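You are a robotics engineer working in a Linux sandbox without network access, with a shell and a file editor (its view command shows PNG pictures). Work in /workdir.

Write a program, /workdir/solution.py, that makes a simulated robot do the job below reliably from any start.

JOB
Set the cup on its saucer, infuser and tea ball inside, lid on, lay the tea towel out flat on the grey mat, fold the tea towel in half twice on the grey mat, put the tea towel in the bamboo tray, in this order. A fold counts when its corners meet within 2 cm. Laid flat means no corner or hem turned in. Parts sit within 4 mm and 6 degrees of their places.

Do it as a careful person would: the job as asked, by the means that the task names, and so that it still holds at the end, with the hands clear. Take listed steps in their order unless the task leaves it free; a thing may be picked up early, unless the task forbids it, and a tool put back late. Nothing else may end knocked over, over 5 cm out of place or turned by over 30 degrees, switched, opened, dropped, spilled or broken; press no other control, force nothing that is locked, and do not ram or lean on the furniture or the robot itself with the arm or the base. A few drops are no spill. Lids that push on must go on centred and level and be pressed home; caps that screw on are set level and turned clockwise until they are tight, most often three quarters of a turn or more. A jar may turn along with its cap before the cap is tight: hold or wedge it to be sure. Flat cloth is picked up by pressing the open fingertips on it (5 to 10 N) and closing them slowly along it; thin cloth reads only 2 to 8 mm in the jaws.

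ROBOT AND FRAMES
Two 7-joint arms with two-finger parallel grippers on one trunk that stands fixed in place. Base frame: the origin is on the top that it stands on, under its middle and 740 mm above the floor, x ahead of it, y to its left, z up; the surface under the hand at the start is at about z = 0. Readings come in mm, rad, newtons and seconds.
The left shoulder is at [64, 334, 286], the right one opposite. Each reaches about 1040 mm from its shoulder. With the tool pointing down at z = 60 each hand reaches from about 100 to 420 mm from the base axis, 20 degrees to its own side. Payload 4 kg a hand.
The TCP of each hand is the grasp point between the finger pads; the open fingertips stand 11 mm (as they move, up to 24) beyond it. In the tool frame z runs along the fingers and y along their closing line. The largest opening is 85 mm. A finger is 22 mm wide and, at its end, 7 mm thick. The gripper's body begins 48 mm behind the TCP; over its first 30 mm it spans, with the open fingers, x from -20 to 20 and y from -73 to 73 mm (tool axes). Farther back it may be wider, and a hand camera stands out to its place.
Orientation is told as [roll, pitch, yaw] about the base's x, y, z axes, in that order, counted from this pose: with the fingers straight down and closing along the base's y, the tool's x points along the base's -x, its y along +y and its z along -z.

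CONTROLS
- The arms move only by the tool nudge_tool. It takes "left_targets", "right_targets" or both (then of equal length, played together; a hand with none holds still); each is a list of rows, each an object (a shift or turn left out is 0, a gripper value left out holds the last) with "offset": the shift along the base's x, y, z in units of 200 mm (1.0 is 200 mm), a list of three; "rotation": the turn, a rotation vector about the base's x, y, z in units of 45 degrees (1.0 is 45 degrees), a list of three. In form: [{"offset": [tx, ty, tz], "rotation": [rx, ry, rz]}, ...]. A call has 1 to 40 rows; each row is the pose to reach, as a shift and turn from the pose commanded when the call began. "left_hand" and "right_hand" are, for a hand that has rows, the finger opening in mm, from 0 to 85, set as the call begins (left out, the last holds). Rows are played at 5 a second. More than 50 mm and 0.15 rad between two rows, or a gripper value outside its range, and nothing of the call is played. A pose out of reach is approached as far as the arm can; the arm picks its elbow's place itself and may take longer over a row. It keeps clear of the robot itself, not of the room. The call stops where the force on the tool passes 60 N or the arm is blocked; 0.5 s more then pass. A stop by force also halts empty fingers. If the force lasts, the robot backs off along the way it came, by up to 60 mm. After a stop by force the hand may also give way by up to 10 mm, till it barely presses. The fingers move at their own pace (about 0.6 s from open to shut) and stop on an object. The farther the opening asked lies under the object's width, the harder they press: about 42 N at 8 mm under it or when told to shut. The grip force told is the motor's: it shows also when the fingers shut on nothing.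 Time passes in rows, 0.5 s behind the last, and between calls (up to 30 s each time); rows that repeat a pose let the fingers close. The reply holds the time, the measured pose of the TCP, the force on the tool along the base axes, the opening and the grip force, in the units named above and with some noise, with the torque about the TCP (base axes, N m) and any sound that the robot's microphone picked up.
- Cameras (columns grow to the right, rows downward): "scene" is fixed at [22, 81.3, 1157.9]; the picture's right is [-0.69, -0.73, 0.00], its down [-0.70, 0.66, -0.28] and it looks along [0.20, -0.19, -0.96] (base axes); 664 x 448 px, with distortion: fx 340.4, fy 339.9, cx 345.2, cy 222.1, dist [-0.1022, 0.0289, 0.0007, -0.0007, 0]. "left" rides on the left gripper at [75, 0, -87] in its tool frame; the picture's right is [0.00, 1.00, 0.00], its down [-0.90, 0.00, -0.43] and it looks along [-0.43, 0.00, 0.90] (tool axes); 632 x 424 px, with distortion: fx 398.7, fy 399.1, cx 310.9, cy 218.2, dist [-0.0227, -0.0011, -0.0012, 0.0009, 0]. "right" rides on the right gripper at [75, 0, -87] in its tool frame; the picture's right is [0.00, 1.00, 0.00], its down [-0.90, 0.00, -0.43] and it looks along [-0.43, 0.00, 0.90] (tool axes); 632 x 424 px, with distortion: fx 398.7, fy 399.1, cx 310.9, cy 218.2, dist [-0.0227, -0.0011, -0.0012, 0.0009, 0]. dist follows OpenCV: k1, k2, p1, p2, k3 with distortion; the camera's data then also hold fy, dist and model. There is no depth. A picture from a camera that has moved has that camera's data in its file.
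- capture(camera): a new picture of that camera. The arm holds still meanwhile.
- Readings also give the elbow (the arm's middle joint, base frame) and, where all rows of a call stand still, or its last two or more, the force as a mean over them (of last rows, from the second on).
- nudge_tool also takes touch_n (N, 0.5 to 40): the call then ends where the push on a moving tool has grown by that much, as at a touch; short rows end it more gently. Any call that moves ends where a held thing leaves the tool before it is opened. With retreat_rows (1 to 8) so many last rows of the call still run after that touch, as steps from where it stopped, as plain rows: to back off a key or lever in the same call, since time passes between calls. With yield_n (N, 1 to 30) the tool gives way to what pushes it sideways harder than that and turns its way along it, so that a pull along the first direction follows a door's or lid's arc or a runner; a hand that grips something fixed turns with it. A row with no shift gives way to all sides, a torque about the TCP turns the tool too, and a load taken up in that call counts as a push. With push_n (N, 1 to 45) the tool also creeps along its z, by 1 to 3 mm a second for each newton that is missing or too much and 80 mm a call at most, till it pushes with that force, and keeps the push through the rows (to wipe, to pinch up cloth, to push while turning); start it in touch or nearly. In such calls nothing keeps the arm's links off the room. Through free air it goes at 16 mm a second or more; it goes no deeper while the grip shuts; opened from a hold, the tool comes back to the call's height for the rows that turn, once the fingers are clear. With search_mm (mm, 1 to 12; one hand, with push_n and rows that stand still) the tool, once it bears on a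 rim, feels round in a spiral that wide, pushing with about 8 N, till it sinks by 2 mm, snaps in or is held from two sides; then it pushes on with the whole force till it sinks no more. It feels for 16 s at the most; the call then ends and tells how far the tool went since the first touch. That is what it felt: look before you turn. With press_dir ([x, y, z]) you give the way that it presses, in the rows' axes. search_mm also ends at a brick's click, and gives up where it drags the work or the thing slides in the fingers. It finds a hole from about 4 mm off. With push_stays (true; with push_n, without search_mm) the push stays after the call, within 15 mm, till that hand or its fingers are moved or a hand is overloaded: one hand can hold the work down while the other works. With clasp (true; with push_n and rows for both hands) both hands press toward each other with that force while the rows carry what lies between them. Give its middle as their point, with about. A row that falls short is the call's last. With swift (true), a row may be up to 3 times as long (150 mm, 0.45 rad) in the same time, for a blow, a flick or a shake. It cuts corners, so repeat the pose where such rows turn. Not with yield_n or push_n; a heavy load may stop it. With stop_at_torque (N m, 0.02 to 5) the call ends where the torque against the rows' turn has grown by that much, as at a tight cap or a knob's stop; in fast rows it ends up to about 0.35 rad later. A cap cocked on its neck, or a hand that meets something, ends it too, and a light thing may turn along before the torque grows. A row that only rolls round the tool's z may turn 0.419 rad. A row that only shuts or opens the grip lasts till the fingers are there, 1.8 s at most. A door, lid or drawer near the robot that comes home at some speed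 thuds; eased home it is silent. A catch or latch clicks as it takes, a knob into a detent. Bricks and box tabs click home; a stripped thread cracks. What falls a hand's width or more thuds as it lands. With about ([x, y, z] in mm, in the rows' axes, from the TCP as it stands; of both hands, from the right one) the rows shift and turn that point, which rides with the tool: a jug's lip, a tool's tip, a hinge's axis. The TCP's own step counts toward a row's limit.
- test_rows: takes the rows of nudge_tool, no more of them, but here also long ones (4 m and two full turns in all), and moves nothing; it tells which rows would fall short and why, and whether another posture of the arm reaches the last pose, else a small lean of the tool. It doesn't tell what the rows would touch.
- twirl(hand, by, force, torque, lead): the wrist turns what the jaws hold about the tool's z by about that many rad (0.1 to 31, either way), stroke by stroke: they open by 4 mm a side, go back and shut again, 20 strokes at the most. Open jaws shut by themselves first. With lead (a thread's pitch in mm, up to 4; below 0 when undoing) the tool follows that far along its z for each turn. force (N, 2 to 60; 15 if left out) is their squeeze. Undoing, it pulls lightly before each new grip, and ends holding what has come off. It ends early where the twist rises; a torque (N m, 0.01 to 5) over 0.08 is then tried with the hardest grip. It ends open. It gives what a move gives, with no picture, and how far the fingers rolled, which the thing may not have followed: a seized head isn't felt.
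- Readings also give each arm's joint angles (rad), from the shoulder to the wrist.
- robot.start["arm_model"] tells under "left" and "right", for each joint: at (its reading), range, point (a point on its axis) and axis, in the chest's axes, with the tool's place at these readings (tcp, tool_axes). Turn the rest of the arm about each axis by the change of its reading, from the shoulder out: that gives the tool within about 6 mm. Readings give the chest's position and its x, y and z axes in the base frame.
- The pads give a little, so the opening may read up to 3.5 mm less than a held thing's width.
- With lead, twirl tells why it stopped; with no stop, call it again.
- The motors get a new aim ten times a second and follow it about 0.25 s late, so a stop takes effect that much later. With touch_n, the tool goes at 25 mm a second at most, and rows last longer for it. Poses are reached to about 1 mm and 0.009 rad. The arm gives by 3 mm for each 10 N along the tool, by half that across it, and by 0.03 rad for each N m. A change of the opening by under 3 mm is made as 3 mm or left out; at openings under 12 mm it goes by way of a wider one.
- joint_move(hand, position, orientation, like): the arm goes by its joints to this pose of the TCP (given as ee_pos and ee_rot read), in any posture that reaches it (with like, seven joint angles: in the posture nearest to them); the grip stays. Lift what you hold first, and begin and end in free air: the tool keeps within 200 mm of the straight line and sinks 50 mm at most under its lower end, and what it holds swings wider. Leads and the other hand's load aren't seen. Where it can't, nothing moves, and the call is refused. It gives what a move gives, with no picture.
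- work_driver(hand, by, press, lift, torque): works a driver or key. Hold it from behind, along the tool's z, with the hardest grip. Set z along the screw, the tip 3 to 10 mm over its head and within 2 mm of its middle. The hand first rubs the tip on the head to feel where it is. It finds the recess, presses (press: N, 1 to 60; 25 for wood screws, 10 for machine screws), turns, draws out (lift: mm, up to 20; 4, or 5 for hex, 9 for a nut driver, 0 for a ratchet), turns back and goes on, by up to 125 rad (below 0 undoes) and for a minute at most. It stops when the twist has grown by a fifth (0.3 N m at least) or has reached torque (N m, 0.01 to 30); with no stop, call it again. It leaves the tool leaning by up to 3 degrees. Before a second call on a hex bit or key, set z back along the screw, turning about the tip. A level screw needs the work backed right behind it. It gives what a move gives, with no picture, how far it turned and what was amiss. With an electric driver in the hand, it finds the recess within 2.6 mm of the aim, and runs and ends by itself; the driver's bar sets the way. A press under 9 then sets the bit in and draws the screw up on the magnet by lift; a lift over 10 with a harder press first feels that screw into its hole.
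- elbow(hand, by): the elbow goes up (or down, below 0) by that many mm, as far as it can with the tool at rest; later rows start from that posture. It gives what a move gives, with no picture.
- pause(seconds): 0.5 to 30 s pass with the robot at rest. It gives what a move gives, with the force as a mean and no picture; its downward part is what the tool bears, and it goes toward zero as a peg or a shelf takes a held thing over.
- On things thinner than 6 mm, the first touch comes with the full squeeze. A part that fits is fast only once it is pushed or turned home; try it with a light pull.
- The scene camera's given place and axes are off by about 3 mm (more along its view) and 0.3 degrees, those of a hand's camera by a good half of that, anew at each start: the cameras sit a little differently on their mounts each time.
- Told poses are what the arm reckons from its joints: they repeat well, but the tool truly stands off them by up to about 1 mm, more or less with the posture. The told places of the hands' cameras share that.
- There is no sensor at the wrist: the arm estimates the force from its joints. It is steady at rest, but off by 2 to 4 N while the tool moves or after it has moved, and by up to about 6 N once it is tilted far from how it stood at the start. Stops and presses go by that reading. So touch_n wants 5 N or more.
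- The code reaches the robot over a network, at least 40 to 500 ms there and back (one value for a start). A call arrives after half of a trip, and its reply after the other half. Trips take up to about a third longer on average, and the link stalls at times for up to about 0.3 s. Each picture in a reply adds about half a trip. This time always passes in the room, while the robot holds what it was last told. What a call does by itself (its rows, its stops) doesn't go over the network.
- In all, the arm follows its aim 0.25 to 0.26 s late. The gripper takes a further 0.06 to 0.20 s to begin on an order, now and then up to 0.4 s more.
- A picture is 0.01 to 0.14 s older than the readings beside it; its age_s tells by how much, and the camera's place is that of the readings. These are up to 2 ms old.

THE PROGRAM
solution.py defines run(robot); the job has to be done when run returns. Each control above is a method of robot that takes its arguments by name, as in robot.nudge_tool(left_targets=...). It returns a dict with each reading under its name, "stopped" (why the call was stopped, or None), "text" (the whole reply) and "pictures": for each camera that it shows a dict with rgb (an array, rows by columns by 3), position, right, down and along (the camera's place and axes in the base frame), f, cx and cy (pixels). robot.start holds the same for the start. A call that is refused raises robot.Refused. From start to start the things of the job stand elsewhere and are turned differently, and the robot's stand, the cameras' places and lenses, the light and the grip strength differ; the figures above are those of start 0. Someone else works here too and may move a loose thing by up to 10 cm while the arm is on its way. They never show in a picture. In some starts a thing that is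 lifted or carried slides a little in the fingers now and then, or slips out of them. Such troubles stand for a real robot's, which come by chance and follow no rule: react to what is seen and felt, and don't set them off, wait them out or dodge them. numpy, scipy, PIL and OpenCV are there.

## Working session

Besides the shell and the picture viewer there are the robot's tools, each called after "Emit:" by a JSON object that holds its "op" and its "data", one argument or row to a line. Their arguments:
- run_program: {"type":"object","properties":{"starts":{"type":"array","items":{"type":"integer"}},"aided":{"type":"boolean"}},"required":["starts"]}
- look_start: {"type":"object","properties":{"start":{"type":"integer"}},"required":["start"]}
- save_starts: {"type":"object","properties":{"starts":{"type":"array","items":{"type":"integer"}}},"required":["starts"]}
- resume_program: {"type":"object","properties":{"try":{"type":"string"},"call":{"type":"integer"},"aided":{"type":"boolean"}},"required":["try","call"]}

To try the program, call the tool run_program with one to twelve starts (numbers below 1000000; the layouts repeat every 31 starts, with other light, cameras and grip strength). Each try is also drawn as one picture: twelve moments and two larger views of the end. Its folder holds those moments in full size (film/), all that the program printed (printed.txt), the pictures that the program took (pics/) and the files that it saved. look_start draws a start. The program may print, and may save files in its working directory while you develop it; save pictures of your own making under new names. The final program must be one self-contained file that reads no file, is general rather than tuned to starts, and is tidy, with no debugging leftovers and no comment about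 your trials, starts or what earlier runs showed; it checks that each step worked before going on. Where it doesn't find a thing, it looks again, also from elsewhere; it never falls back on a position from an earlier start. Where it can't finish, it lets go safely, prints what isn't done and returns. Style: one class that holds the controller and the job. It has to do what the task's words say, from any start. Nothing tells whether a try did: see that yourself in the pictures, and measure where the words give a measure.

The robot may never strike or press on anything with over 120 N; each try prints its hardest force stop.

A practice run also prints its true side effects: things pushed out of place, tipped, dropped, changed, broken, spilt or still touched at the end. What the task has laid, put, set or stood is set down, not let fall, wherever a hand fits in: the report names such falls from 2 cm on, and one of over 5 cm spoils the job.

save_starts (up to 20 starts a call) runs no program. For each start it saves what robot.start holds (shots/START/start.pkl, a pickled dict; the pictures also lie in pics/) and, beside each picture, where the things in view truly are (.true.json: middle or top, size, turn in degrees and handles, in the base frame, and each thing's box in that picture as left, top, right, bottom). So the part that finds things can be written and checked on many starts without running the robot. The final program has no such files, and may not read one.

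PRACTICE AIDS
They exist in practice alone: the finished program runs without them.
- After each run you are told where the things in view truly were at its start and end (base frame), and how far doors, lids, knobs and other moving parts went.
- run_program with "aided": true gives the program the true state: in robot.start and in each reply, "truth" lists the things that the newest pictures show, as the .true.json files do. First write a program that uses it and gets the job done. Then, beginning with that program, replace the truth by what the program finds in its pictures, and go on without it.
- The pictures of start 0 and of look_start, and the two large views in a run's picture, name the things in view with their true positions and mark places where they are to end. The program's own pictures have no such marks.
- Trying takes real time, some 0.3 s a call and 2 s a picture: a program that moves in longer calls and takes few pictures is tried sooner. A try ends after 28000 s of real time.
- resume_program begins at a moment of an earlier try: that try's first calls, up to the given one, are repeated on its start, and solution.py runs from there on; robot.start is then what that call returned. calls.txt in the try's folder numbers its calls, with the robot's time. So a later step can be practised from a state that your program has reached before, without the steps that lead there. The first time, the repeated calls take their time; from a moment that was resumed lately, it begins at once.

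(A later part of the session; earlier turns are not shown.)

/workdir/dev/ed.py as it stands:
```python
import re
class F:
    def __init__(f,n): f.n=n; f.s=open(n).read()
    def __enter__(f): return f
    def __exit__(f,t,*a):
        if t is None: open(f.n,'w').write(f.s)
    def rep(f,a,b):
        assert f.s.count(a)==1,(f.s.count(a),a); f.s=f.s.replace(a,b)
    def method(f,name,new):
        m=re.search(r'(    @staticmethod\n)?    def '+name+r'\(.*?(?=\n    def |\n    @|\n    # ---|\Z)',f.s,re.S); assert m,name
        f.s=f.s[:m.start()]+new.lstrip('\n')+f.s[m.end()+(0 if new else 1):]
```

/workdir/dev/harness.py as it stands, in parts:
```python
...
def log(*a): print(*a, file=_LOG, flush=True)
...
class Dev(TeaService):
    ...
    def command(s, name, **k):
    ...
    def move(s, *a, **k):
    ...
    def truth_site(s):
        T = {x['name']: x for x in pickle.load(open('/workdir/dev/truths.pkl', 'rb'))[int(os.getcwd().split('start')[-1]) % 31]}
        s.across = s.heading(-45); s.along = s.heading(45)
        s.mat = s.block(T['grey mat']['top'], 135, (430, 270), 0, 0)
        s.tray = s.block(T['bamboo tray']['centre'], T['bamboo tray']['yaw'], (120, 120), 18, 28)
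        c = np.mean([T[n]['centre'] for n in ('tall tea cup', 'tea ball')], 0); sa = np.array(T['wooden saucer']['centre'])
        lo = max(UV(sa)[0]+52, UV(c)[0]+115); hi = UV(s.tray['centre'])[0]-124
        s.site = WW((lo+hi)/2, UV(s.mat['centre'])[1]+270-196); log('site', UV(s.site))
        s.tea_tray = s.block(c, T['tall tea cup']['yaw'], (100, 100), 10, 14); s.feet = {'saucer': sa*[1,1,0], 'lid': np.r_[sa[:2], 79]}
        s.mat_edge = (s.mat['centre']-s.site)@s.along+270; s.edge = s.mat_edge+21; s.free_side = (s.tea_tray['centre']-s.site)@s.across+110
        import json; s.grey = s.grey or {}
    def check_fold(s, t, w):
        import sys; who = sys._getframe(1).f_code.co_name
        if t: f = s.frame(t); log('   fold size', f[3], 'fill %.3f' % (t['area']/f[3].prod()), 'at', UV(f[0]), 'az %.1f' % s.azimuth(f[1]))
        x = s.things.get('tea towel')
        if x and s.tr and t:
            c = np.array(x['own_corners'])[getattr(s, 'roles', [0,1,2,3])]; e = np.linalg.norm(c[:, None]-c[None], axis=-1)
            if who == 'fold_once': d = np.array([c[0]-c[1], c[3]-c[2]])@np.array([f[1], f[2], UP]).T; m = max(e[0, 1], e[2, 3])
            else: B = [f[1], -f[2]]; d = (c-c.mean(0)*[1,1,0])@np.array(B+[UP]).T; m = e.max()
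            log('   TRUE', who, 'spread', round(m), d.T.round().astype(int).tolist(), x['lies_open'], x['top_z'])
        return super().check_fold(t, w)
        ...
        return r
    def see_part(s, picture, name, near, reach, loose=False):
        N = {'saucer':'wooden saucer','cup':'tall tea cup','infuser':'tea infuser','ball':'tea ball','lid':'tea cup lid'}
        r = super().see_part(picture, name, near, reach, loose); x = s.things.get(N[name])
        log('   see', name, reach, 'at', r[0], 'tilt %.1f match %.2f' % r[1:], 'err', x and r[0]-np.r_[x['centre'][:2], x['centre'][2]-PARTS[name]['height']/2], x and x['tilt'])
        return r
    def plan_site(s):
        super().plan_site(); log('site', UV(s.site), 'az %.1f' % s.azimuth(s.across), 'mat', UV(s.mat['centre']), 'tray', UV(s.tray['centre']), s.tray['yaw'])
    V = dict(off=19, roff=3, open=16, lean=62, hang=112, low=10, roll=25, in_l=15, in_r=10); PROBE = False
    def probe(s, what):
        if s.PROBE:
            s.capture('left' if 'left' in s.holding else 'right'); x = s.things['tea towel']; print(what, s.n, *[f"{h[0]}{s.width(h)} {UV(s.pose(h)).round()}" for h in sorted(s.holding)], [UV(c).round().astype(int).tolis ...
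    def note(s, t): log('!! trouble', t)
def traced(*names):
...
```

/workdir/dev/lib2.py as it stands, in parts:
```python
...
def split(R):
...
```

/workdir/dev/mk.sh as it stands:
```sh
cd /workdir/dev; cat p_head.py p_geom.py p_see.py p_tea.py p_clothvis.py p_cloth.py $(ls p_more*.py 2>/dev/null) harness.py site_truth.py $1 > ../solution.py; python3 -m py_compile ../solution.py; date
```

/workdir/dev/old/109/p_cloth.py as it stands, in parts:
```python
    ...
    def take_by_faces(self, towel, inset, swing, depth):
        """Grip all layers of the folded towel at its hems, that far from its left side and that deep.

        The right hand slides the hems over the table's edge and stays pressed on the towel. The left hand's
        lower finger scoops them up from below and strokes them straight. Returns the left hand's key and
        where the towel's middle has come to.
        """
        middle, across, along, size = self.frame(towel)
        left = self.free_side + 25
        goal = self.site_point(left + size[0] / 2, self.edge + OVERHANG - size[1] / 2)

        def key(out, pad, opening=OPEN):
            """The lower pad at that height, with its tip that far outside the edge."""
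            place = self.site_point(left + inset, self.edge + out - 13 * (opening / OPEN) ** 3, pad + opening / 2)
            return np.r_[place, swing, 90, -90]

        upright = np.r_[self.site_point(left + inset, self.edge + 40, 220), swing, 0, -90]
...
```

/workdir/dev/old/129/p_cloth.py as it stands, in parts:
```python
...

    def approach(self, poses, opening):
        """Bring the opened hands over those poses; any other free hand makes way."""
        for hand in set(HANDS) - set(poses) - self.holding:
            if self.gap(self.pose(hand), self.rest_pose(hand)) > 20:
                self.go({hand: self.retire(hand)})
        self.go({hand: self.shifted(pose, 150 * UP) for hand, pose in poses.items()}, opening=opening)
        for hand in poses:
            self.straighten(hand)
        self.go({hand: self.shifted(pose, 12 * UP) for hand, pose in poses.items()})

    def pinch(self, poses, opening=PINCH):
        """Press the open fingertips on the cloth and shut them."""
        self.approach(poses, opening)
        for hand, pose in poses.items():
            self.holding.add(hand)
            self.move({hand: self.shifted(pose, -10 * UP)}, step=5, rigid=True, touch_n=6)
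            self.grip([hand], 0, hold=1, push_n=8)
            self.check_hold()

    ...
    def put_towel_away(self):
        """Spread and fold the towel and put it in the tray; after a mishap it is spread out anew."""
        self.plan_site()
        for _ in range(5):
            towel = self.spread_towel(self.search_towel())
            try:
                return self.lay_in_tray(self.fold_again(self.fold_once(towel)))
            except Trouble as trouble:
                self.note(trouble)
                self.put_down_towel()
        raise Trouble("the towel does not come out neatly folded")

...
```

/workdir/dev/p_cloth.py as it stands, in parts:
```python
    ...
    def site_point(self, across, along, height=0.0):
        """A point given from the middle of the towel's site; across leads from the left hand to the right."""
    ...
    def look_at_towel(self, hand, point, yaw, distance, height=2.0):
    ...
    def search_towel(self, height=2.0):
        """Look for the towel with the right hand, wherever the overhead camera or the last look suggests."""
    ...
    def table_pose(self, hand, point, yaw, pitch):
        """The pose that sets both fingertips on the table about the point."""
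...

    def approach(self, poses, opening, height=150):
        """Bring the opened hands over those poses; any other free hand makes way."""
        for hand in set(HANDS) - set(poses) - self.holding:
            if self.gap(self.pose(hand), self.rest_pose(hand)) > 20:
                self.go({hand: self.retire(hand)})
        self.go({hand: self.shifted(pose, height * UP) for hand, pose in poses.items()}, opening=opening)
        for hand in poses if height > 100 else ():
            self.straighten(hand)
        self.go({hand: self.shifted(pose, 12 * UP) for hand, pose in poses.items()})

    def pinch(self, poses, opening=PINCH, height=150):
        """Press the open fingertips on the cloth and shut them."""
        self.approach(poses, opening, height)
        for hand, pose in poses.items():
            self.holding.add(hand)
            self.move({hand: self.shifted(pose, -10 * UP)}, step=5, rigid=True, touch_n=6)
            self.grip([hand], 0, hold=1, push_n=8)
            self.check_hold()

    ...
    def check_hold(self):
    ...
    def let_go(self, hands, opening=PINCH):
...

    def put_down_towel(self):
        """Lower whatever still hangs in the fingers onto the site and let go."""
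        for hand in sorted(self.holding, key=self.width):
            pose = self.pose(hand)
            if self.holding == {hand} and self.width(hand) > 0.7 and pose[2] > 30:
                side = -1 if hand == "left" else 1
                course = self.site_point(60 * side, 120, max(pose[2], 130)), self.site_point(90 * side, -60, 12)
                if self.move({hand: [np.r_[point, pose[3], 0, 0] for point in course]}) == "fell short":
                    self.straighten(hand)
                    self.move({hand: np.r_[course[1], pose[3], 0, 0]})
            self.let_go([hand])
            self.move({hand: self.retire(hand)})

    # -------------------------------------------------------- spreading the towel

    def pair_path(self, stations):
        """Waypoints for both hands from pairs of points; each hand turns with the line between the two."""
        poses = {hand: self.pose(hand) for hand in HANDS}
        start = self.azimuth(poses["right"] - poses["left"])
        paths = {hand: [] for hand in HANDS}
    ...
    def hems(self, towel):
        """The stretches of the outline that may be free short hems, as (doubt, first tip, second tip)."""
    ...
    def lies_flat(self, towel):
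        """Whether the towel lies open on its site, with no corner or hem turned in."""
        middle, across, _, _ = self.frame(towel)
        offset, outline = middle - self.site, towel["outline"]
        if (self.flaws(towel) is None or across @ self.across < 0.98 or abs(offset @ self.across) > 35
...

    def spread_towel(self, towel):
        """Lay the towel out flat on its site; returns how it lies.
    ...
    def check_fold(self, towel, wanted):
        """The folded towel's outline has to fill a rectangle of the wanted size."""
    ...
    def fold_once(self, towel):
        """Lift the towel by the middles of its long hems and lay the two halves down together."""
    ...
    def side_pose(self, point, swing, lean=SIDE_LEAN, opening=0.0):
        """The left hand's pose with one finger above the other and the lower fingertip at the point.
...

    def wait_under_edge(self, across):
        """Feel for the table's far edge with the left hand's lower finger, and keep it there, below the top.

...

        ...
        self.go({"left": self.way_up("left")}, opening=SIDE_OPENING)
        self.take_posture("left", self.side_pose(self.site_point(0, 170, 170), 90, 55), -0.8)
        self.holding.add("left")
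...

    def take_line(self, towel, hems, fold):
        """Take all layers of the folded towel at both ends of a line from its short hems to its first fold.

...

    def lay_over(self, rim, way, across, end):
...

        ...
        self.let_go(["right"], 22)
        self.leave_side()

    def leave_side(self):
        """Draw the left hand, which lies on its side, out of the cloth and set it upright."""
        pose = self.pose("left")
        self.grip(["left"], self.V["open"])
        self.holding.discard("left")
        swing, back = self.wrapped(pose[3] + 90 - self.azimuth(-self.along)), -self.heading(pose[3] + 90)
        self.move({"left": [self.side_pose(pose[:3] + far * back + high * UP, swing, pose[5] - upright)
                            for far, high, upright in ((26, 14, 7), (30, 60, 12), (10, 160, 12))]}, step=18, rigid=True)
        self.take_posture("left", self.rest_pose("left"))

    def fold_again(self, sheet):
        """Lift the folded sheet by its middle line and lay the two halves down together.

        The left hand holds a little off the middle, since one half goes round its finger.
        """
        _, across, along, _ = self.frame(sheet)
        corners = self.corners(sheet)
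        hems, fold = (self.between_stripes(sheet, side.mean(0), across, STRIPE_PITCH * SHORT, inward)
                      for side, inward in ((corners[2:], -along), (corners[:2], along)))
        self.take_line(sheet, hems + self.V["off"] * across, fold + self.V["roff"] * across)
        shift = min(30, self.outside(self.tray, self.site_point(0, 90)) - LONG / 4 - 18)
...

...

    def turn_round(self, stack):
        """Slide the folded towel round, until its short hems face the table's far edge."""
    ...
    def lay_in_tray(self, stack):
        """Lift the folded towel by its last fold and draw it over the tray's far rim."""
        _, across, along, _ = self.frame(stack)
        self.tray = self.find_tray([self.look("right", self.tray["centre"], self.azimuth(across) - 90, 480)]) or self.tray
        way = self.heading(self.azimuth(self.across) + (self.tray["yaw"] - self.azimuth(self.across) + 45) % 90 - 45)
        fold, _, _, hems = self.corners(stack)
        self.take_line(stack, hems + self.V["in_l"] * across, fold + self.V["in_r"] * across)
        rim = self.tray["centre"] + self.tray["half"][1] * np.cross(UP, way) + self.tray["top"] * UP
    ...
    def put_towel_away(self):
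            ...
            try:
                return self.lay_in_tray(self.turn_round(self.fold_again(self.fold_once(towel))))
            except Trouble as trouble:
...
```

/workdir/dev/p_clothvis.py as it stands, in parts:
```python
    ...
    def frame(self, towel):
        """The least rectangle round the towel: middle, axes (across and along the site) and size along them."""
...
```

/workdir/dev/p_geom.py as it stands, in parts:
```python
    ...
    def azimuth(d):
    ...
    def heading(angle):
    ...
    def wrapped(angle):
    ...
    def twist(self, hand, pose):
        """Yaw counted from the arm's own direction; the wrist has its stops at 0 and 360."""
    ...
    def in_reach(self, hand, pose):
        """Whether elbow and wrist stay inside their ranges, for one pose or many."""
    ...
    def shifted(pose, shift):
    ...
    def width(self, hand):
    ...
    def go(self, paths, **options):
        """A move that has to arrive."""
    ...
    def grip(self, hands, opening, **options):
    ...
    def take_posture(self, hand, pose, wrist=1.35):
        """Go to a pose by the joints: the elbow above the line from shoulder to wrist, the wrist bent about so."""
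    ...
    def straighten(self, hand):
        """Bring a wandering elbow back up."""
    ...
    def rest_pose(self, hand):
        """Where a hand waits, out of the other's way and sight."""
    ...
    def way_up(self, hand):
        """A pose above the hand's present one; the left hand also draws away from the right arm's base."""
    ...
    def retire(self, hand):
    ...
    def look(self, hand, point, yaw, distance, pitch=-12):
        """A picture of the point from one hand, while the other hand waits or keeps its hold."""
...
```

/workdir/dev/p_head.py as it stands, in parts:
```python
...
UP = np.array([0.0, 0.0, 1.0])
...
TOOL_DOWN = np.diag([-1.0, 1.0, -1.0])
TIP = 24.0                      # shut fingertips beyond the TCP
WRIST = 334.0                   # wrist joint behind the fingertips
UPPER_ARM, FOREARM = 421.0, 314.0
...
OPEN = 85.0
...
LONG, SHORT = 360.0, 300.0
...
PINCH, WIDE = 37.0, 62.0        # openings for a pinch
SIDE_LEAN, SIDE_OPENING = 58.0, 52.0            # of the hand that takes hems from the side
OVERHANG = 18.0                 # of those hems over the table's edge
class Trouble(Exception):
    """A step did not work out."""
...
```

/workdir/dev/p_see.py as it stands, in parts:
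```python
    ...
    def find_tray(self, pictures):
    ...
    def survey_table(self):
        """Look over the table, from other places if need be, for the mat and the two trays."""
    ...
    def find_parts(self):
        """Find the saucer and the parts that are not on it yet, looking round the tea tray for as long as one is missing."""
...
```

View /workdir/dev/o.png

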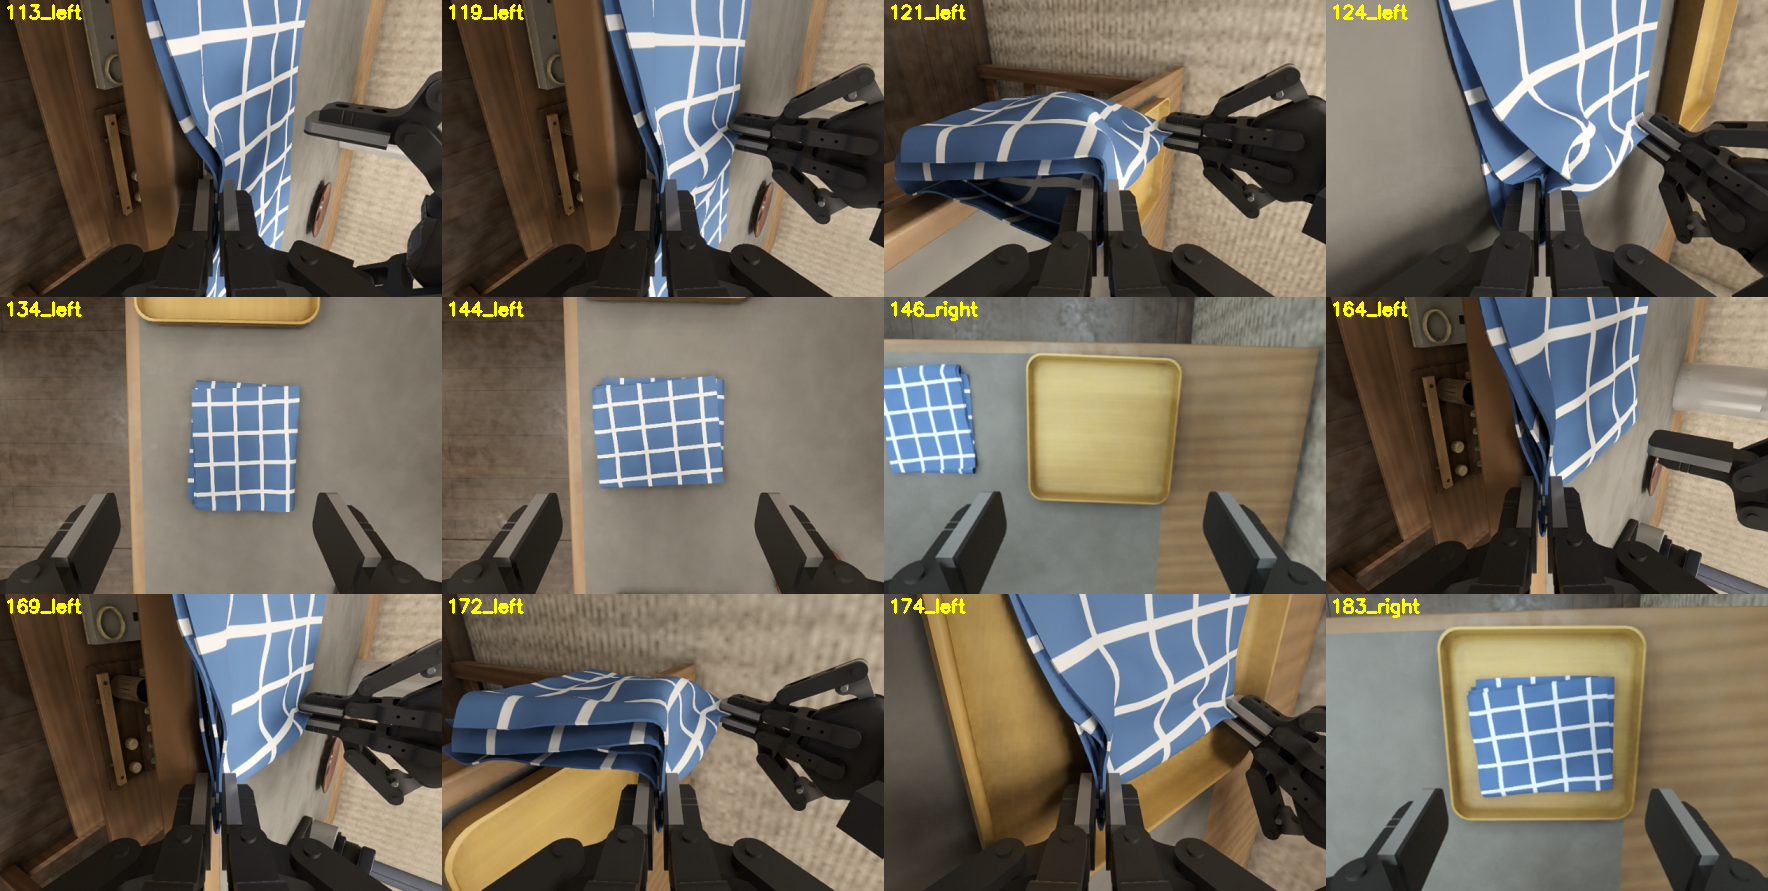

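```bash
cd /workdir/dev; mkdir -p old/131; cp p_*.py harness.py old/131/; cat > e1.py <<'EOF'
from ed import F
with F('p_geom.py') as f:
    f.method('take_posture','''    def take_posture(self, hand, pose, wrist=1.2):
        """Go to a pose by the joints: the elbow above the line from shoulder to wrist, the wrist bent about so."""
        axes, mirror = self.axes(pose), 1 if hand == "right" else -1
        line = pose[:3] - WRIST * axes[:, 2] - self.shoulder[hand]
        span = min(np.linalg.norm(line), UPPER_ARM + FOREARM)
        rise = np.arccos((UPPER_ARM ** 2 + span ** 2 - FOREARM ** 2) / (2 * UPPER_ARM * span))
        elbow = np.arccos((span ** 2 - UPPER_ARM ** 2 - FOREARM ** 2) / (2 * UPPER_ARM * FOREARM))
        like = [mirror * np.radians(self.azimuth(line)), np.arccos(line[2] / span) - rise, 0.0, elbow, 0.0, wrist,
                mirror * np.radians(self.twist(hand, pose) - 180)]
        self.command("joint_move", hand=hand, position=(pose[:3] - TIP * axes[:, 2]).tolist(),
                     orientation=Rotation.from_matrix(axes @ TOOL_DOWN).as_euler("xyz").tolist(), like=np.array(like).tolist())
''')
with F('p_cloth.py') as f:
    f.method('slide','')
    f.method('turn_round','')
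    f.method('wait_under_edge','''    def push_to_edge(self, towel, turn):
        """Press on the folded towel and slide it, with that turn, until its short hems stand out over the far edge.

        Returns how it then lies.
        """
        middle, across, along, size = self.frame(towel)
        turn += self.wrapped(self.azimuth(self.across) - self.azimuth(across))
        goal = self.site_point(0, self.edge + OVERHANG - LONG / 4)
        while not self.in_reach("left", self.side_pose(goal + 100 * self.along + 15 * self.across, 0)):
            goal -= 5 * self.across
        pose = self.table_pose("right", middle, self.azimuth(-self.along) - turn / 2, 0)
        self.approach({"right": pose}, OPEN)
        self.move({"right": self.shifted(pose, -25 * UP)}, step=5, rigid=True, touch_n=5)
        self.grip(["right"], OPEN, hold=1, push_n=9)
        self.go({"right": self.pose("right") + np.r_[goal - middle, turn, 0, 0]}, step=13, rigid=True, push_n=9)
        return self.check_fold(self.look_at_towel("right", goal, self.azimuth(-self.along), 430, 5), (size.sum() - LONG / 2 - 4, LONG / 2))

    def clamp_hems(self, hems):
        """Take all layers at a point of the overhanging hems. The lower finger first feels for the table's edge."""
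        across, reach = (hems - self.site) @ self.across, (hems - self.site) @ self.along

        def beside(along, height, swing=0):
            return self.side_pose(self.site_point(across, along, height), swing, opening=SIDE_OPENING)

        self.go({"left": self.way_up("left"), "right": self.rest_pose("right")}, opening=SIDE_OPENING)
        self.take_posture("left", self.side_pose(self.site_point(0, 170, 170), 90, 55), -0.8)
        self.holding.add("left")
        self.go({"left": [beside(reach + 10, 130, 45), beside(reach + 10, 40), beside(reach + 8, -20)]}, rigid=True)
        if not self.move({"left": beside(self.edge - 15, -20)}, step=4, rigid=True, touch_n=6):
            raise Trouble("the table's edge is not to be felt")
        self.edge += (self.pose("left") - beside(self.edge, -20))[:3] @ self.along
        depth = max(reach - OVERHANG, self.edge)
        self.go({"left": [beside(depth + 4, -17), beside(depth + 4, 0)]}, step=6, rigid=True)
        self.move({"left": self.side_pose(self.site_point(across, depth, 8), 0)}, step=5, opening=0, hold=1, rigid=True)
        self.check_hold()
        self.probe(f"clamped {reach - self.edge:.0f}")
''')
    f.method('take_line','''    def take_line(self, hems, fold):
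        """Take the folded towel at both ends of a line from its hems to its first fold, where a pinch holds all layers."""
        self.clamp_hems(hems)
        self.pinch({"right": self.table_pose("right", fold + 9 * self.along, self.azimuth(-self.along), -8)})
        self.probe("pinched")
''')
    f.rep('''        _, across, along, _ = self.frame(sheet)
        corners = self.corners(sheet)
        hems, fold''','''        sheet = self.push_to_edge(sheet, 0)
        _, across, along, _ = self.frame(sheet)
        corners = self.corners(sheet)
        hems, fold''')
    f.rep('self.take_line(sheet, hems','self.take_line(hems')
    f.rep('''        _, across, along, _ = self.frame(stack)
        self.tray = self.find_tray([self.look("right", self.tray["centre"], self.azimuth(across) - 90, 480)]) or self.tray
''','''        stack = self.push_to_edge(stack, -90)
        across = self.frame(stack)[1]
        self.tray = self.find_tray([self.look("right", self.tray["centre"], self.azimuth(-self.along), 480)]) or self.tray
''')
    f.rep('self.take_line(stack, hems','self.take_line(hems')
    f.rep('self.lay_in_tray(self.turn_round(self.fold_again(self.fold_once(towel))))','self.lay_in_tray(self.fold_again(self.fold_once(towel)))')
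    f.rep('def approach(self, poses, opening, height=150):','def approach(self, poses, opening):')
    f.rep('''        self.go({hand: self.shifted(pose, height * UP) for hand, pose in poses.items()}, opening=opening)
        for hand in poses if height > 100 else ():
''','''        self.go({hand: self.shifted(pose, 150 * UP) for hand, pose in poses.items()}, opening=opening)
        for hand in poses:
''')
    f.rep('def pinch(self, poses, opening=PINCH, height=150):','def pinch(self, poses, opening=PINCH):')
    f.rep('self.approach(poses, opening, height)','self.approach(poses, opening)')
    f.method('leave_side','''    def leave_side(self):
        """Draw the left hand, which lies on its side, out of the cloth and set it upright."""
        pose = self.pose("left")
        self.grip(["left"], self.V["open"])
        self.holding.discard("left")
        swing, back = self.wrapped(pose[3] + 90 - self.azimuth(-self.along)), -self.heading(pose[3] + 90)
        path = [self.side_pose(pose[:3] + far * back + high * UP, swing, pose[5] - upright)
                for far, high, upright in ((26, 14, 7), (30, 60, 12), (10, 160, 12))]
        self.move({"left": path + [self.turning_pose()] * int(swing < 60)}, step=18, rigid=True)
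        self.take_posture("left", self.rest_pose("left"))

    def turning_pose(self):
        """Where the left hand is laid on its side, or set upright again."""
        return self.side_pose(self.site_point(0, 170, 170), 90, 55)
''')
    f.rep('self.take_posture("left", self.side_pose(self.site_point(0, 170, 170), 90, 55), -0.8)','self.take_posture("left", self.turning_pose(), -0.8)')
    f.method('put_down_towel','''    def put_down_towel(self):
        """Lower whatever still hangs in the fingers onto the site and let go."""
        for hand in sorted(self.holding, key=lambda hand: (self.width(hand) > 0.7, self.pose(hand)[5] > 38)):
            pose = self.pose(hand)
            hanging = self.holding == {hand} and self.width(hand) > 0.7 and pose[2] > 30
            if hand == "left" and pose[5] > 38:
                if hanging:
                    self.move({hand: [self.turning_pose(), self.side_pose(self.site_point(0, -20, 20), 90, 50)]}, rigid=True)
                self.leave_side()
                continue
            if hanging:
                side = -1 if hand == "left" else 1
                course = self.site_point(60 * side, 120, max(pose[2], 130)), self.site_point(90 * side, -60, 12)
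                if self.move({hand: [np.r_[point, pose[3], 0, 0] for point in course]}) == "fell short":
                    self.straighten(hand)
                    self.move({hand: np.r_[course[1], pose[3], 0, 0]})
            self.let_go([hand])
            self.move({hand: self.retire(hand)})
''')
with F('harness.py') as f:
    f.rep("off=19, roff=3, open=16, lean=62, hang=112","off=13, roff=1.5, open=16, lean=62, hang=112")
    f.rep("s.edge = s.mat_edge+21;","s.edge = s.mat_edge+20;")
    f.rep("if who == 'fold_once': d","if who == 'fold_once' or w[0] > 250: d")
    f.rep("""x = s.things['tea towel']; print(what,""","""x = s.things['tea towel']; (print if s.PROBE is True else log)('   PROBE', what,""")
with F('p_cloth.py') as f:
    f.rep('''        return self.check_fold(self.look_at_towel("right", goal, self.azimuth(-self.along), 430, 5), (size.sum() - LONG / 2 - 4, LONG / 2))''',
    '''        wanted = (SHORT / 2 if abs(turn) > 45 else SHORT, LONG / 2)
        return self.check_fold(self.look_at_towel("right", goal, self.azimuth(-self.along), 430, 5), wanted)''')
    f.rep("middle, across, along, size = self.frame(towel)\n        turn +=","middle, across, _, _ = self.frame(towel)\n        turn +=")
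EOF
python3 e1.py; cat > z1.py <<'EOF'
traced('find_parts','pick_up','set_down','put_back','check_stack','line_up','drag_by_corner','stretch_and_lay','pinch','pull_taut','lay_for_next_corner','lay_by_hem','search_towel','fold_once','fold_again','lay_in_tray','second_corner','best_hem_hold','take_open_hem','catch_flap')
def experiment(s):
    n=int(os.getcwd().split('start')[-1]); s.PROBE=2
    s.V=dict(s.V,**[dict(lean=62),dict(lean=70)][n%2]); log('>> variant',s.V['lean'])
    s.LIMIT=400; s.survey_table(); s.find_parts(); s.plan_site()
    try: s.lay_in_tray(s.fold_again(s.fold_once(s.spread_towel(s.search_towel()))))
    except Trouble as t: s.note(t); s.put_down_towel()
    log('DONE',s.state['time_s'])
EOF
cat brief.py; python3 - <<'EOF'
import re
for k in (125,129,134,136,138,145,148,131,142,151,153,127):
    try:
        t=open(f'/workdir/runs/100_start{k}/log.txt').read()
        i=t.index('>> fold_once'); print(k,k%31,re.findall(r't=([\d.]+)',t[:i])[-1])
    except Exception as e: print(k,'x')
EOF
bash mk.sh z1.py
```

```text
import sys,glob,re
for d in sorted(glob.glob(f'/workdir/runs/{sys.argv[1]}*'),key=lambda d:int(d.split('start')[-1])):
    out=[]
    go=False
    for l in open(d+'/log.txt'):
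        l=l.rstrip(); go|=l.startswith('site')
        m=re.match(r'#(\d+) cap (left|right) \[\[.*\]\] ([\d.]+)',l)
        if m:
            if go: out.append(f'#{m[1]}:{float(m[3])*100:.0f}')
        elif l.startswith('>> '):
            w=l.split(); k={'drag_by_corner':'DRAG','lay_by_diagonal':'diag','smooth_out':'smooth','fold_once':'FOLD1','fold_again':'FOLD2','lay_in_tray':'TRAY','search_towel':'search'}.get(w[1])
            if w[1]=='lay_by_hem': k=('S' if float(w[2])<300 else 'L')+w[2][:3]
            if w[1]=='take_open_hem': k='far' if w[2]=='1' else 'near'
            if w[1]=='catch_flap': k='catch'+w[2][0].upper()
            if w[1]=='variant': k='('+w[2]+')'
            if w[1]=='lay_for_next_corner': k=('D' if float(w[2])>360 else 'L')+w[2][:3]
            if k: out.append(k)
        elif l.startswith('!!'): out.append(l.replace('trouble ','')[:60])
        elif 'FELL SHORT' in l: out.append('SHORT!')
        elif 'leant' in l or 'passed' in l or 'blocked' in l: out.append('HIT!'+l.split()[0])
        elif 'FLAT? True' in l: out.append('OK')
        elif '   TRUE' in l: out.append('spread='+l.split()[3])
        elif l.startswith(('real','DONE','Traceback')): out.append(l[:12])
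    print(d.split('start')[-1]+':',' '.join(out))
125 1 225.4
129 5 183.4
134 10 221.7
136 12 276.1
138 14 346.3
145 21 421.1
148 24 347.2
131 7 274.1
142 x
151 27 449.9
153 29 446.9
127 3 449.3
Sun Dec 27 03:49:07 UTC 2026
```

Emit:
{"op": "run_program", "data": {
  "starts": [125,129,134,136,131,148,155,154,157,163,164,170],
  "aided": true
}}

```text
start 125: the program ran to its end; ended at 328 s after 144 calls; force stops 0; side effects: none; picture: runs/132_start125/film.png
truly, at the start (base frame, mm): wooden saucer middle [117.0, -133.0, 8.0], turned -60.0 degrees; tall tea cup middle [160.0, 39.0, 39.0], turned 42.0 degrees; tea infuser middle [99.0, 108.0, 29.0], turned 42.0 degrees; tea ball middle [170.0, 171.0, 16.0], turned 42.0 degrees; tea cup lid middle [231.0, 103.0, 19.0], turned 42.0 degrees; tea towel middle [531.0, -667.0, 18.0], its own corners [[549.0, -780.0, 1.0], [497.0, -696.0, 3.0], [507.0, -511.0, 1.0], [498.0, -713.0, 6.0]], 20% lying open; grey mat top [300.0, -223.0, 0.0], turned 135.0 degrees; towel basket top [629.0, -344.0, 4.0], turned 134.0 degrees; bamboo tray middle [629.0, -344.0, 14.0], turned 134.0 degrees; black tray middle [164.0, 103.0, 7.0], turned 132.0 degrees
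truly, at the end (base frame, mm): wooden saucer middle [117.0, -133.0, 8.0], turned -60.0 degrees; tall tea cup middle [160.0, 39.0, 39.0], turned 42.0 degrees; tea infuser middle [99.0, 108.0, 29.0], turned 42.0 degrees; tea ball middle [170.0, 171.0, 16.0], turned 42.0 degrees; tea cup lid middle [231.0, 103.0, 19.0], turned 42.0 degrees; tea towel middle [617.0, -345.0, 9.0], its own corners [[612.0, -238.0, 10.0], [592.0, -239.0, 5.0], [591.0, -237.0, 6.0], [594.0, -244.0, 5.0]], 27% lying open; grey mat top [300.0, -223.0, 0.0], turned 135.0 degrees; towel basket top [628.0, -343.0, 4.0], turned 134.0 degrees; bamboo tray middle [628.0, -343.0, 14.0], turned 134.0 degrees; black tray middle [164.0, 103.0, 7.0], turned 132.0 degrees

start 129: the program ran to its end; ended at 302 s after 128 calls; force stops 0; side effects: none; picture: runs/132_start129/film.png
truly, at the start (base frame, mm): wooden saucer middle [135.0, -119.0, 8.0], turned 115.0 degrees; tall tea cup middle [181.0, 44.0, 39.0], turned 46.0 degrees; tea infuser middle [115.0, 108.0, 29.0], turned 46.0 degrees; tea ball middle [180.0, 176.0, 16.0], turned 46.0 degrees; tea cup lid middle [247.0, 113.0, 19.0], turned 46.0 degrees; tea towel middle [475.0, -642.0, 17.0], its own corners [[579.0, -726.0, 1.0], [470.0, -665.0, 1.0], [389.0, -542.0, 1.0], [386.0, -724.0, 1.0]], 32% lying open; grey mat top [300.0, -223.0, 0.0], turned 135.0 degrees; towel basket top [623.0, -352.0, 4.0], turned 133.0 degrees; bamboo tray middle [623.0, -352.0, 14.0], turned 133.0 degrees
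truly, at the end (base frame, mm): wooden saucer middle [135.0, -119.0, 8.0], turned 115.0 degrees; tall tea cup middle [181.0, 44.0, 39.0], turned 46.0 degrees; tea infuser middle [115.0, 108.0, 29.0], turned 46.0 degrees; tea ball middle [180.0, 176.0, 16.0], turned 46.0 degrees; tea cup lid middle [247.0, 113.0, 19.0], turned 46.0 degrees; tea towel middle [602.0, -362.0, 9.0], its own corners [[589.0, -257.0, 14.0], [585.0, -253.0, 10.0], [577.0, -253.0, 5.0], [585.0, -266.0, 29.0]], 27% lying open; grey mat top [300.0, -223.0, 0.0], turned 135.0 degrees; towel basket top [622.0, -351.0, 4.0], turned 133.0 degrees; bamboo tray middle [622.0, -351.0, 14.0], turned 133.0 degrees; black tray middle [180.0, 108.0, 7.0], turned 136.0 degrees

start 134: the program ran to its end; ended at 347 s after 159 calls; force stops 0; side effects: none; picture: runs/132_start134/film.png
truly, at the start (base frame, mm): wooden saucer middle [89.0, -119.0, 8.0], turned -100.0 degrees; tall tea cup middle [209.0, 31.0, 39.0], turned 59.0 degrees; tea infuser middle [131.0, 78.0, 29.0], turned 59.0 degrees; tea ball middle [179.0, 159.0, 16.0], turned 59.0 degrees; tea cup lid middle [258.0, 112.0, 19.0], turned 59.0 degrees; tea towel middle [581.0, -656.0, 18.0], its own corners [[640.0, -762.0, 1.0], [571.0, -669.0, 1.0], [521.0, -505.0, 1.0], [599.0, -690.0, 46.0]], 21% lying open; grey mat top [300.0, -223.0, 0.0], turned 135.0 degrees; towel basket top [621.0, -339.0, 4.0], turned 136.0 degrees; black tray middle [194.0, 92.0, 7.0], turned 149.0 degrees; bamboo tray middle [621.0, -339.0, 14.0], turned 136.0 degrees
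truly, at the end (base frame, mm): wooden saucer middle [89.0, -119.0, 8.0], turned -100.0 degrees; tall tea cup middle [209.0, 31.0, 39.0], turned 59.0 degrees; tea infuser middle [131.0, 78.0, 29.0], turned 59.0 degrees; tea ball middle [179.0, 159.0, 16.0], turned 59.0 degrees; tea cup lid middle [258.0, 112.0, 19.0], turned 59.0 degrees; tea towel middle [609.0, -352.0, 8.0], its own corners [[611.0, -245.0, 10.0], [584.0, -242.0, 13.0], [577.0, -243.0, 5.0], [605.0, -249.0, 12.0]], 28% lying open; grey mat top [300.0, -223.0, 0.0], turned 135.0 degrees; towel basket top [626.0, -345.0, 4.0], turned 134.0 degrees; bamboo tray middle [626.0, -345.0, 14.0], turned 134.0 degrees; black tray middle [194.0, 92.0, 7.0], turned 149.0 degrees

start 136: the program ran to its end; ended at 553 s after 239 calls; force stops 0; side effects: none; picture: runs/132_start136/film.png
truly, at the start (base frame, mm): wooden saucer middle [120.0, -109.0, 8.0], turned 180.0 degrees; tall tea cup middle [193.0, 30.0, 39.0], turned 42.0 degrees; tea infuser middle [131.0, 99.0, 29.0], turned 42.0 degrees; tea ball middle [202.0, 162.0, 16.0], turned 42.0 degrees; tea cup lid middle [263.0, 94.0, 19.0], turned 42.0 degrees; tea towel middle [512.0, -603.0, 18.0], its own corners [[577.0, -720.0, 1.0], [515.0, -625.0, 1.0], [523.0, -476.0, 1.0], [602.0, -557.0, 3.0]], 25% lying open; grey mat top [301.0, -223.0, 0.0], turned 135.0 degrees; towel basket top [615.0, -346.0, 4.0], turned 135.0 degrees; bamboo tray middle [615.0, -346.0, 14.0], turned 135.0 degrees
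truly, at the end (base frame, mm): wooden saucer middle [120.0, -109.0, 8.0], turned 180.0 degrees; tall tea cup middle [193.0, 30.0, 39.0], turned 42.0 degrees; tea infuser middle [131.0, 99.0, 29.0], turned 42.0 degrees; tea ball middle [202.0, 162.0, 16.0], turned 42.0 degrees; tea cup lid middle [263.0, 94.0, 19.0], turned 42.0 degrees; tea towel middle [595.0, -349.0, 8.0], its own corners [[572.0, -240.0, 21.0], [569.0, -249.0, 5.0], [582.0, -241.0, 16.0], [571.0, -241.0, 8.0]], 27% lying open; grey mat top [301.0, -223.0, 0.0], turned 135.0 degrees; towel basket top [613.0, -345.0, 4.0], turned 134.0 degrees; bamboo tray middle [613.0, -345.0, 14.0], turned 134.0 degrees; black tray middle [196.0, 94.0, 7.0], turned 132.0 degrees

start 131: the program ran to its end; ended at 197 s after 79 calls; force stops 0; side effects: none; picture: runs/132_start131/film.png
truly, at the start (base frame, mm): wooden saucer middle [73.0, -134.0, 8.0], turned -56.0 degrees; tall tea cup middle [213.0, 26.0, 39.0], turned 48.0 degrees; tea infuser middle [145.0, 87.0, 29.0], turned 48.0 degrees; tea ball middle [208.0, 158.0, 16.0], turned 48.0 degrees; tea cup lid middle [276.0, 97.0, 19.0], turned 48.0 degrees; tea towel middle [500.0, -614.0, 22.0], its own corners [[539.0, -705.0, 1.0], [477.0, -616.0, 1.0], [482.0, -472.0, 2.0], [453.0, -681.0, 22.0]], 19% lying open; grey mat top [300.0, -223.0, 0.0], turned 135.0 degrees; towel basket top [606.0, -327.0, 4.0], turned 138.0 degrees; bamboo tray middle [606.0, -327.0, 14.0], turned 138.0 degrees
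truly, at the end (base frame, mm): wooden saucer middle [73.0, -134.0, 8.0], turned -56.0 degrees; tall tea cup middle [213.0, 26.0, 39.0], turned 48.0 degrees; tea infuser middle [145.0, 87.0, 29.0], turned 48.0 degrees; tea ball middle [208.0, 158.0, 16.0], turned 48.0 degrees; tea cup lid middle [276.0, 97.0, 19.0], turned 48.0 degrees; tea towel middle [453.0, -62.0, 2.0], its own corners [[407.0, 99.0, -1.0], [609.0, -113.0, -13.0], [621.0, -110.0, 0.0], [411.0, 98.0, -1.0]], 50% lying open; grey mat top [300.0, -223.0, 0.0], turned 135.0 degrees; towel basket top [606.0, -327.0, 4.0], turned 138.0 degrees; black tray middle [210.0, 89.0, 7.0], turned 138.0 degrees; bamboo tray middle [606.0, -327.0, 14.0], turned 138.0 degrees

start 148: the program ran to its end; ended at 320 s after 129 calls; force stops 0; side effects: none; picture: runs/132_start148/film.png
truly, at the start (base frame, mm): wooden saucer middle [113.0, -56.0, 8.0], turned -45.0 degrees; tall tea cup middle [181.0, 75.0, 39.0], turned 44.0 degrees; tea infuser middle [117.0, 141.0, 29.0], turned 44.0 degrees; tea ball middle [186.0, 207.0, 16.0], turned 44.0 degrees; tea cup lid middle [250.0, 140.0, 19.0], turned 44.0 degrees; tea towel middle [510.0, -555.0, 20.0], its own corners [[589.0, -675.0, 1.0], [495.0, -571.0, 1.0], [466.0, -434.0, 1.0], [534.0, -566.0, 44.0]], 19% lying open; grey mat top [300.0, -152.0, 0.0], turned 135.0 degrees; towel basket top [616.0, -257.0, 4.0], turned 133.0 degrees; black tray middle [182.0, 138.0, 7.0], turned 134.0 degrees; bamboo tray middle [616.0, -257.0, 14.0], turned 133.0 degrees
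truly, at the end (base frame, mm): wooden saucer middle [113.0, -56.0, 8.0], turned -45.0 degrees; tall tea cup middle [181.0, 75.0, 39.0], turned 44.0 degrees; tea infuser middle [117.0, 141.0, 29.0], turned 44.0 degrees; tea ball middle [186.0, 207.0, 16.0], turned 44.0 degrees; tea cup lid middle [250.0, 140.0, 19.0], turned 44.0 degrees; tea towel middle [469.0, -7.0, 2.0], its own corners [[418.0, 152.0, -12.0], [625.0, -58.0, -13.0], [633.0, -54.0, -4.0], [434.0, 148.0, 21.0]], 50% lying open; grey mat top [300.0, -152.0, 0.0], turned 135.0 degrees; towel basket top [617.0, -258.0, 4.0], turned 133.0 degrees; black tray middle [182.0, 138.0, 7.0], turned 134.0 degrees; bamboo tray middle [617.0, -258.0, 14.0], turned 133.0 degrees

start 155: the program ran to its end; ended at 495 s after 185 calls; force stops 0; side effects: none; picture: runs/132_start155/film.png
truly, at the start (base frame, mm): wooden saucer middle [119.0, -125.0, 8.0], turned -147.0 degrees; tall tea cup middle [198.0, 8.0, 39.0], turned 46.0 degrees; tea infuser middle [132.0, 72.0, 29.0], turned 46.0 degrees; tea cup lid middle [264.0, 76.0, 19.0], turned 46.0 degrees; tea towel middle [538.0, -618.0, 17.0], its own corners [[635.0, -722.0, 1.0], [507.0, -663.0, 5.0], [463.0, -480.0, 1.0], [614.0, -582.0, 1.0]], 25% lying open; grey mat top [300.0, -223.0, 0.0], turned 135.0 degrees; towel basket top [657.0, -372.0, 4.0], turned 135.0 degrees; black tray middle [197.0, 72.0, 7.0], turned 136.0 degrees
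truly, at the end (base frame, mm): wooden saucer middle [119.0, -125.0, 8.0], turned -147.0 degrees; tall tea cup middle [198.0, 8.0, 39.0], turned 46.0 degrees; tea infuser middle [132.0, 72.0, 29.0], turned 46.0 degrees; tea ball middle [198.0, 140.0, 16.0], turned 46.0 degrees; tea cup lid middle [264.0, 76.0, 19.0], turned 46.0 degrees; tea towel middle [645.0, -377.0, 8.0], its own corners [[629.0, -273.0, 12.0], [619.0, -274.0, 5.0], [634.0, -265.0, 10.0], [626.0, -266.0, 7.0]], 27% lying open; grey mat top [300.0, -223.0, 0.0], turned 135.0 degrees; towel basket top [657.0, -372.0, 4.0], turned 135.0 degrees; bamboo tray middle [657.0, -372.0, 14.0], turned 135.0 degrees; black tray middle [197.0, 72.0, 7.0], turned 136.0 degrees

start 154: the program ran to its end; ended at 373 s after 142 calls; force stops 0; side effects: none; picture: runs/132_start154/film.png
truly, at the start (base frame, mm): wooden saucer middle [72.0, -138.0, 8.0], turned 92.0 degrees; tall tea cup middle [141.0, 71.0, 39.0], turned 31.0 degrees; tea infuser middle [93.0, 150.0, 29.0], turned 31.0 degrees; tea ball middle [175.0, 199.0, 16.0], turned 31.0 degrees; tea cup lid middle [222.0, 120.0, 19.0], turned 31.0 degrees; tea towel middle [528.0, -610.0, 17.0], its own corners [[578.0, -713.0, 1.0], [507.0, -654.0, 4.0], [507.0, -433.0, 1.0], [470.0, -657.0, 1.0]], 28% lying open; grey mat top [265.0, -187.0, 0.0], turned 135.0 degrees; towel basket top [580.0, -311.0, 4.0], turned 135.0 degrees; bamboo tray middle [580.0, -311.0, 14.0], turned 135.0 degrees
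truly, at the end (base frame, mm): wooden saucer middle [67.0, -136.0, 8.0], turned 83.0 degrees; tall tea cup middle [141.0, 71.0, 39.0], turned 31.0 degrees; tea infuser middle [93.0, 150.0, 29.0], turned 31.0 degrees; tea ball middle [175.0, 199.0, 16.0], turned 31.0 degrees; tea cup lid middle [222.0, 120.0, 19.0], turned 31.0 degrees; tea towel middle [390.0, -121.0, 7.0], its own corners [[336.0, -43.0, 8.0], [331.0, -58.0, 4.0], [327.0, -49.0, 17.0], [300.0, -66.0, 15.0]], 26% lying open; grey mat top [265.0, -187.0, 0.0], turned 135.0 degrees; towel basket top [580.0, -311.0, 4.0], turned 135.0 degrees; black tray middle [156.0, 133.0, 7.0], turned 121.0 degrees; bamboo tray middle [580.0, -311.0, 14.0], turned 135.0 degrees

start 157: the program ran to its end; ended at 336 s after 152 calls; force stops 0; side effects: none; picture: runs/132_start157/film.png
truly, at the start (base frame, mm): wooden saucer middle [89.0, -151.0, 8.0], turned -84.0 degrees; tall tea cup middle [197.0, 22.0, 39.0], turned 53.0 degrees; tea infuser middle [124.0, 77.0, 29.0], turned 53.0 degrees; tea ball middle [182.0, 153.0, 16.0], turned 53.0 degrees; tea cup lid middle [255.0, 97.0, 19.0], turned 53.0 degrees; tea towel middle [506.0, -640.0, 26.0], its own corners [[569.0, -730.0, 1.0], [549.0, -663.0, 1.0], [432.0, -496.0, 1.0], [510.0, -682.0, 46.0]], 17% lying open; grey mat top [301.0, -223.0, 0.0], turned 135.0 degrees; towel basket top [617.0, -324.0, 4.0], turned 136.0 degrees; bamboo tray middle [617.0, -324.0, 14.0], turned 136.0 degrees
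truly, at the end (base frame, mm): wooden saucer middle [89.0, -151.0, 8.0], turned -84.0 degrees; tall tea cup middle [197.0, 22.0, 39.0], turned 53.0 degrees; tea infuser middle [124.0, 77.0, 29.0], turned 53.0 degrees; tea ball middle [182.0, 153.0, 16.0], turned 53.0 degrees; tea cup lid middle [255.0, 97.0, 19.0], turned 53.0 degrees; tea towel middle [607.0, -326.0, 9.0], its own corners [[564.0, -225.0, 8.0], [597.0, -222.0, 23.0], [596.0, -215.0, 15.0], [587.0, -234.0, 19.0]], 27% lying open; grey mat top [301.0, -223.0, 0.0], turned 135.0 degrees; towel basket top [617.0, -324.0, 4.0], turned 136.0 degrees; bamboo tray middle [617.0, -324.0, 14.0], turned 136.0 degrees; black tray middle [189.0, 85.0, 7.0], turned 143.0 degrees

start 163: the program ran to its end; ended at 327 s after 134 calls; force stops 0; side effects: none; picture: runs/132_start163/film.png
truly, at the start (base frame, mm): wooden saucer middle [105.0, -124.0, 8.0], turned 140.0 degrees; tall tea cup middle [158.0, 24.0, 39.0], turned 37.0 degrees; tea infuser middle [103.0, 97.0, 29.0], turned 37.0 degrees; tea ball middle [179.0, 154.0, 16.0], turned 37.0 degrees; tea cup lid middle [234.0, 81.0, 19.0], turned 37.0 degrees; tea towel middle [524.0, -594.0, 19.0], its own corners [[599.0, -714.0, 1.0], [497.0, -608.0, 1.0], [477.0, -455.0, 2.0], [502.0, -648.0, 23.0]], 21% lying open; grey mat top [301.0, -223.0, 0.0], turned 135.0 degrees; towel basket top [629.0, -343.0, 4.0], turned 136.0 degrees; black tray middle [167.0, 87.0, 7.0], turned 127.0 degrees; bamboo tray middle [629.0, -343.0, 14.0], turned 136.0 degrees
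truly, at the end (base frame, mm): wooden saucer middle [105.0, -124.0, 8.0], turned 140.0 degrees; tall tea cup middle [158.0, 24.0, 39.0], turned 37.0 degrees; tea infuser middle [103.0, 97.0, 29.0], turned 37.0 degrees; tea ball middle [179.0, 154.0, 16.0], turned 37.0 degrees; tea cup lid middle [234.0, 81.0, 19.0], turned 37.0 degrees; tea towel middle [622.0, -348.0, 8.0], its own corners [[605.0, -233.0, 8.0], [614.0, -263.0, 8.0], [594.0, -249.0, 10.0], [590.0, -246.0, 8.0]], 27% lying open; grey mat top [301.0, -223.0, 0.0], turned 135.0 degrees; towel basket top [629.0, -343.0, 4.0], turned 136.0 degrees; bamboo tray middle [629.0, -343.0, 14.0], turned 136.0 degrees; black tray middle [167.0, 87.0, 7.0], turned 127.0 degrees

start 164: the program ran to its end; ended at 293 s after 116 calls; force stops 0; side effects: none; picture: runs/132_start164/film.png
truly, at the start (base frame, mm): wooden saucer middle [82.0, -120.0, 8.0], turned -179.0 degrees; tall tea cup middle [169.0, 15.0, 39.0], turned 46.0 degrees; tea infuser middle [103.0, 79.0, 29.0], turned 46.0 degrees; tea ball middle [169.0, 147.0, 16.0], turned 46.0 degrees; tea cup lid middle [235.0, 83.0, 19.0], turned 46.0 degrees; tea towel middle [512.0, -631.0, 20.0], its own corners [[523.0, -735.0, 1.0], [479.0, -658.0, 1.0], [503.0, -496.0, 1.0], [513.0, -653.0, 36.0]], 21% lying open; grey mat top [300.0, -223.0, 0.0], turned 135.0 degrees; towel basket top [596.0, -318.0, 4.0], turned 131.0 degrees; bamboo tray middle [596.0, -318.0, 14.0], turned 131.0 degrees; black tray middle [168.0, 78.0, 7.0], turned 136.0 degrees
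truly, at the end (base frame, mm): wooden saucer middle [82.0, -120.0, 8.0], turned -179.0 degrees; tall tea cup middle [169.0, 15.0, 39.0], turned 46.0 degrees; tea infuser middle [103.0, 79.0, 29.0], turned 46.0 degrees; tea ball middle [169.0, 147.0, 16.0], turned 46.0 degrees; tea cup lid middle [235.0, 83.0, 19.0], turned 46.0 degrees; tea towel middle [388.0, -126.0, 10.0], its own corners [[334.0, -147.0, 1.0], [409.0, -98.0, 26.0], [340.0, -79.0, 1.0], [324.0, -101.0, 4.0]], 25% lying open; grey mat top [300.0, -223.0, 0.0], turned 135.0 degrees; towel basket top [596.0, -318.0, 4.0], turned 131.0 degrees; black tray middle [168.0, 78.0, 7.0], turned 136.0 degrees; bamboo tray middle [596.0, -318.0, 14.0], turned 131.0 degrees

start 170: the program ran to its end; ended at 414 s after 189 calls; force stops 0; side effects: none; picture: runs/132_start170/film.png
truly, at the start (base frame, mm): wooden saucer middle [115.0, -112.0, 8.0], turned 29.0 degrees; tall tea cup middle [182.0, 23.0, 39.0], turned 44.0 degrees; tea infuser middle [118.0, 89.0, 29.0], turned 44.0 degrees; tea ball middle [187.0, 155.0, 16.0], turned 44.0 degrees; tea cup lid middle [250.0, 89.0, 19.0], turned 44.0 degrees; tea towel middle [480.0, -566.0, 25.0], its own corners [[539.0, -680.0, 1.0], [490.0, -581.0, 1.0], [450.0, -434.0, 1.0], [402.0, -579.0, 50.0]], 19% lying open; grey mat top [300.0, -223.0, 0.0], turned 135.0 degrees; towel basket top [642.0, -355.0, 4.0], turned 137.0 degrees; bamboo tray middle [642.0, -355.0, 14.0], turned 137.0 degrees
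truly, at the end (base frame, mm): wooden saucer middle [115.0, -112.0, 8.0], turned 29.0 degrees; tall tea cup middle [182.0, 23.0, 39.0], turned 44.0 degrees; tea infuser middle [118.0, 89.0, 29.0], turned 44.0 degrees; tea ball middle [187.0, 155.0, 16.0], turned 44.0 degrees; tea cup lid middle [250.0, 89.0, 19.0], turned 44.0 degrees; tea towel middle [363.0, -178.0, 2.0], its own corners [[365.0, -369.0, 7.0], [170.0, -166.0, 4.0], [396.0, 39.0, 15.0], [583.0, -169.0, 16.0]], 91% lying open; grey mat top [300.0, -223.0, 0.0], turned 135.0 degrees; towel basket top [642.0, -355.0, 4.0], turned 137.0 degrees; bamboo tray middle [642.0, -355.0, 14.0], turned 137.0 degrees
```

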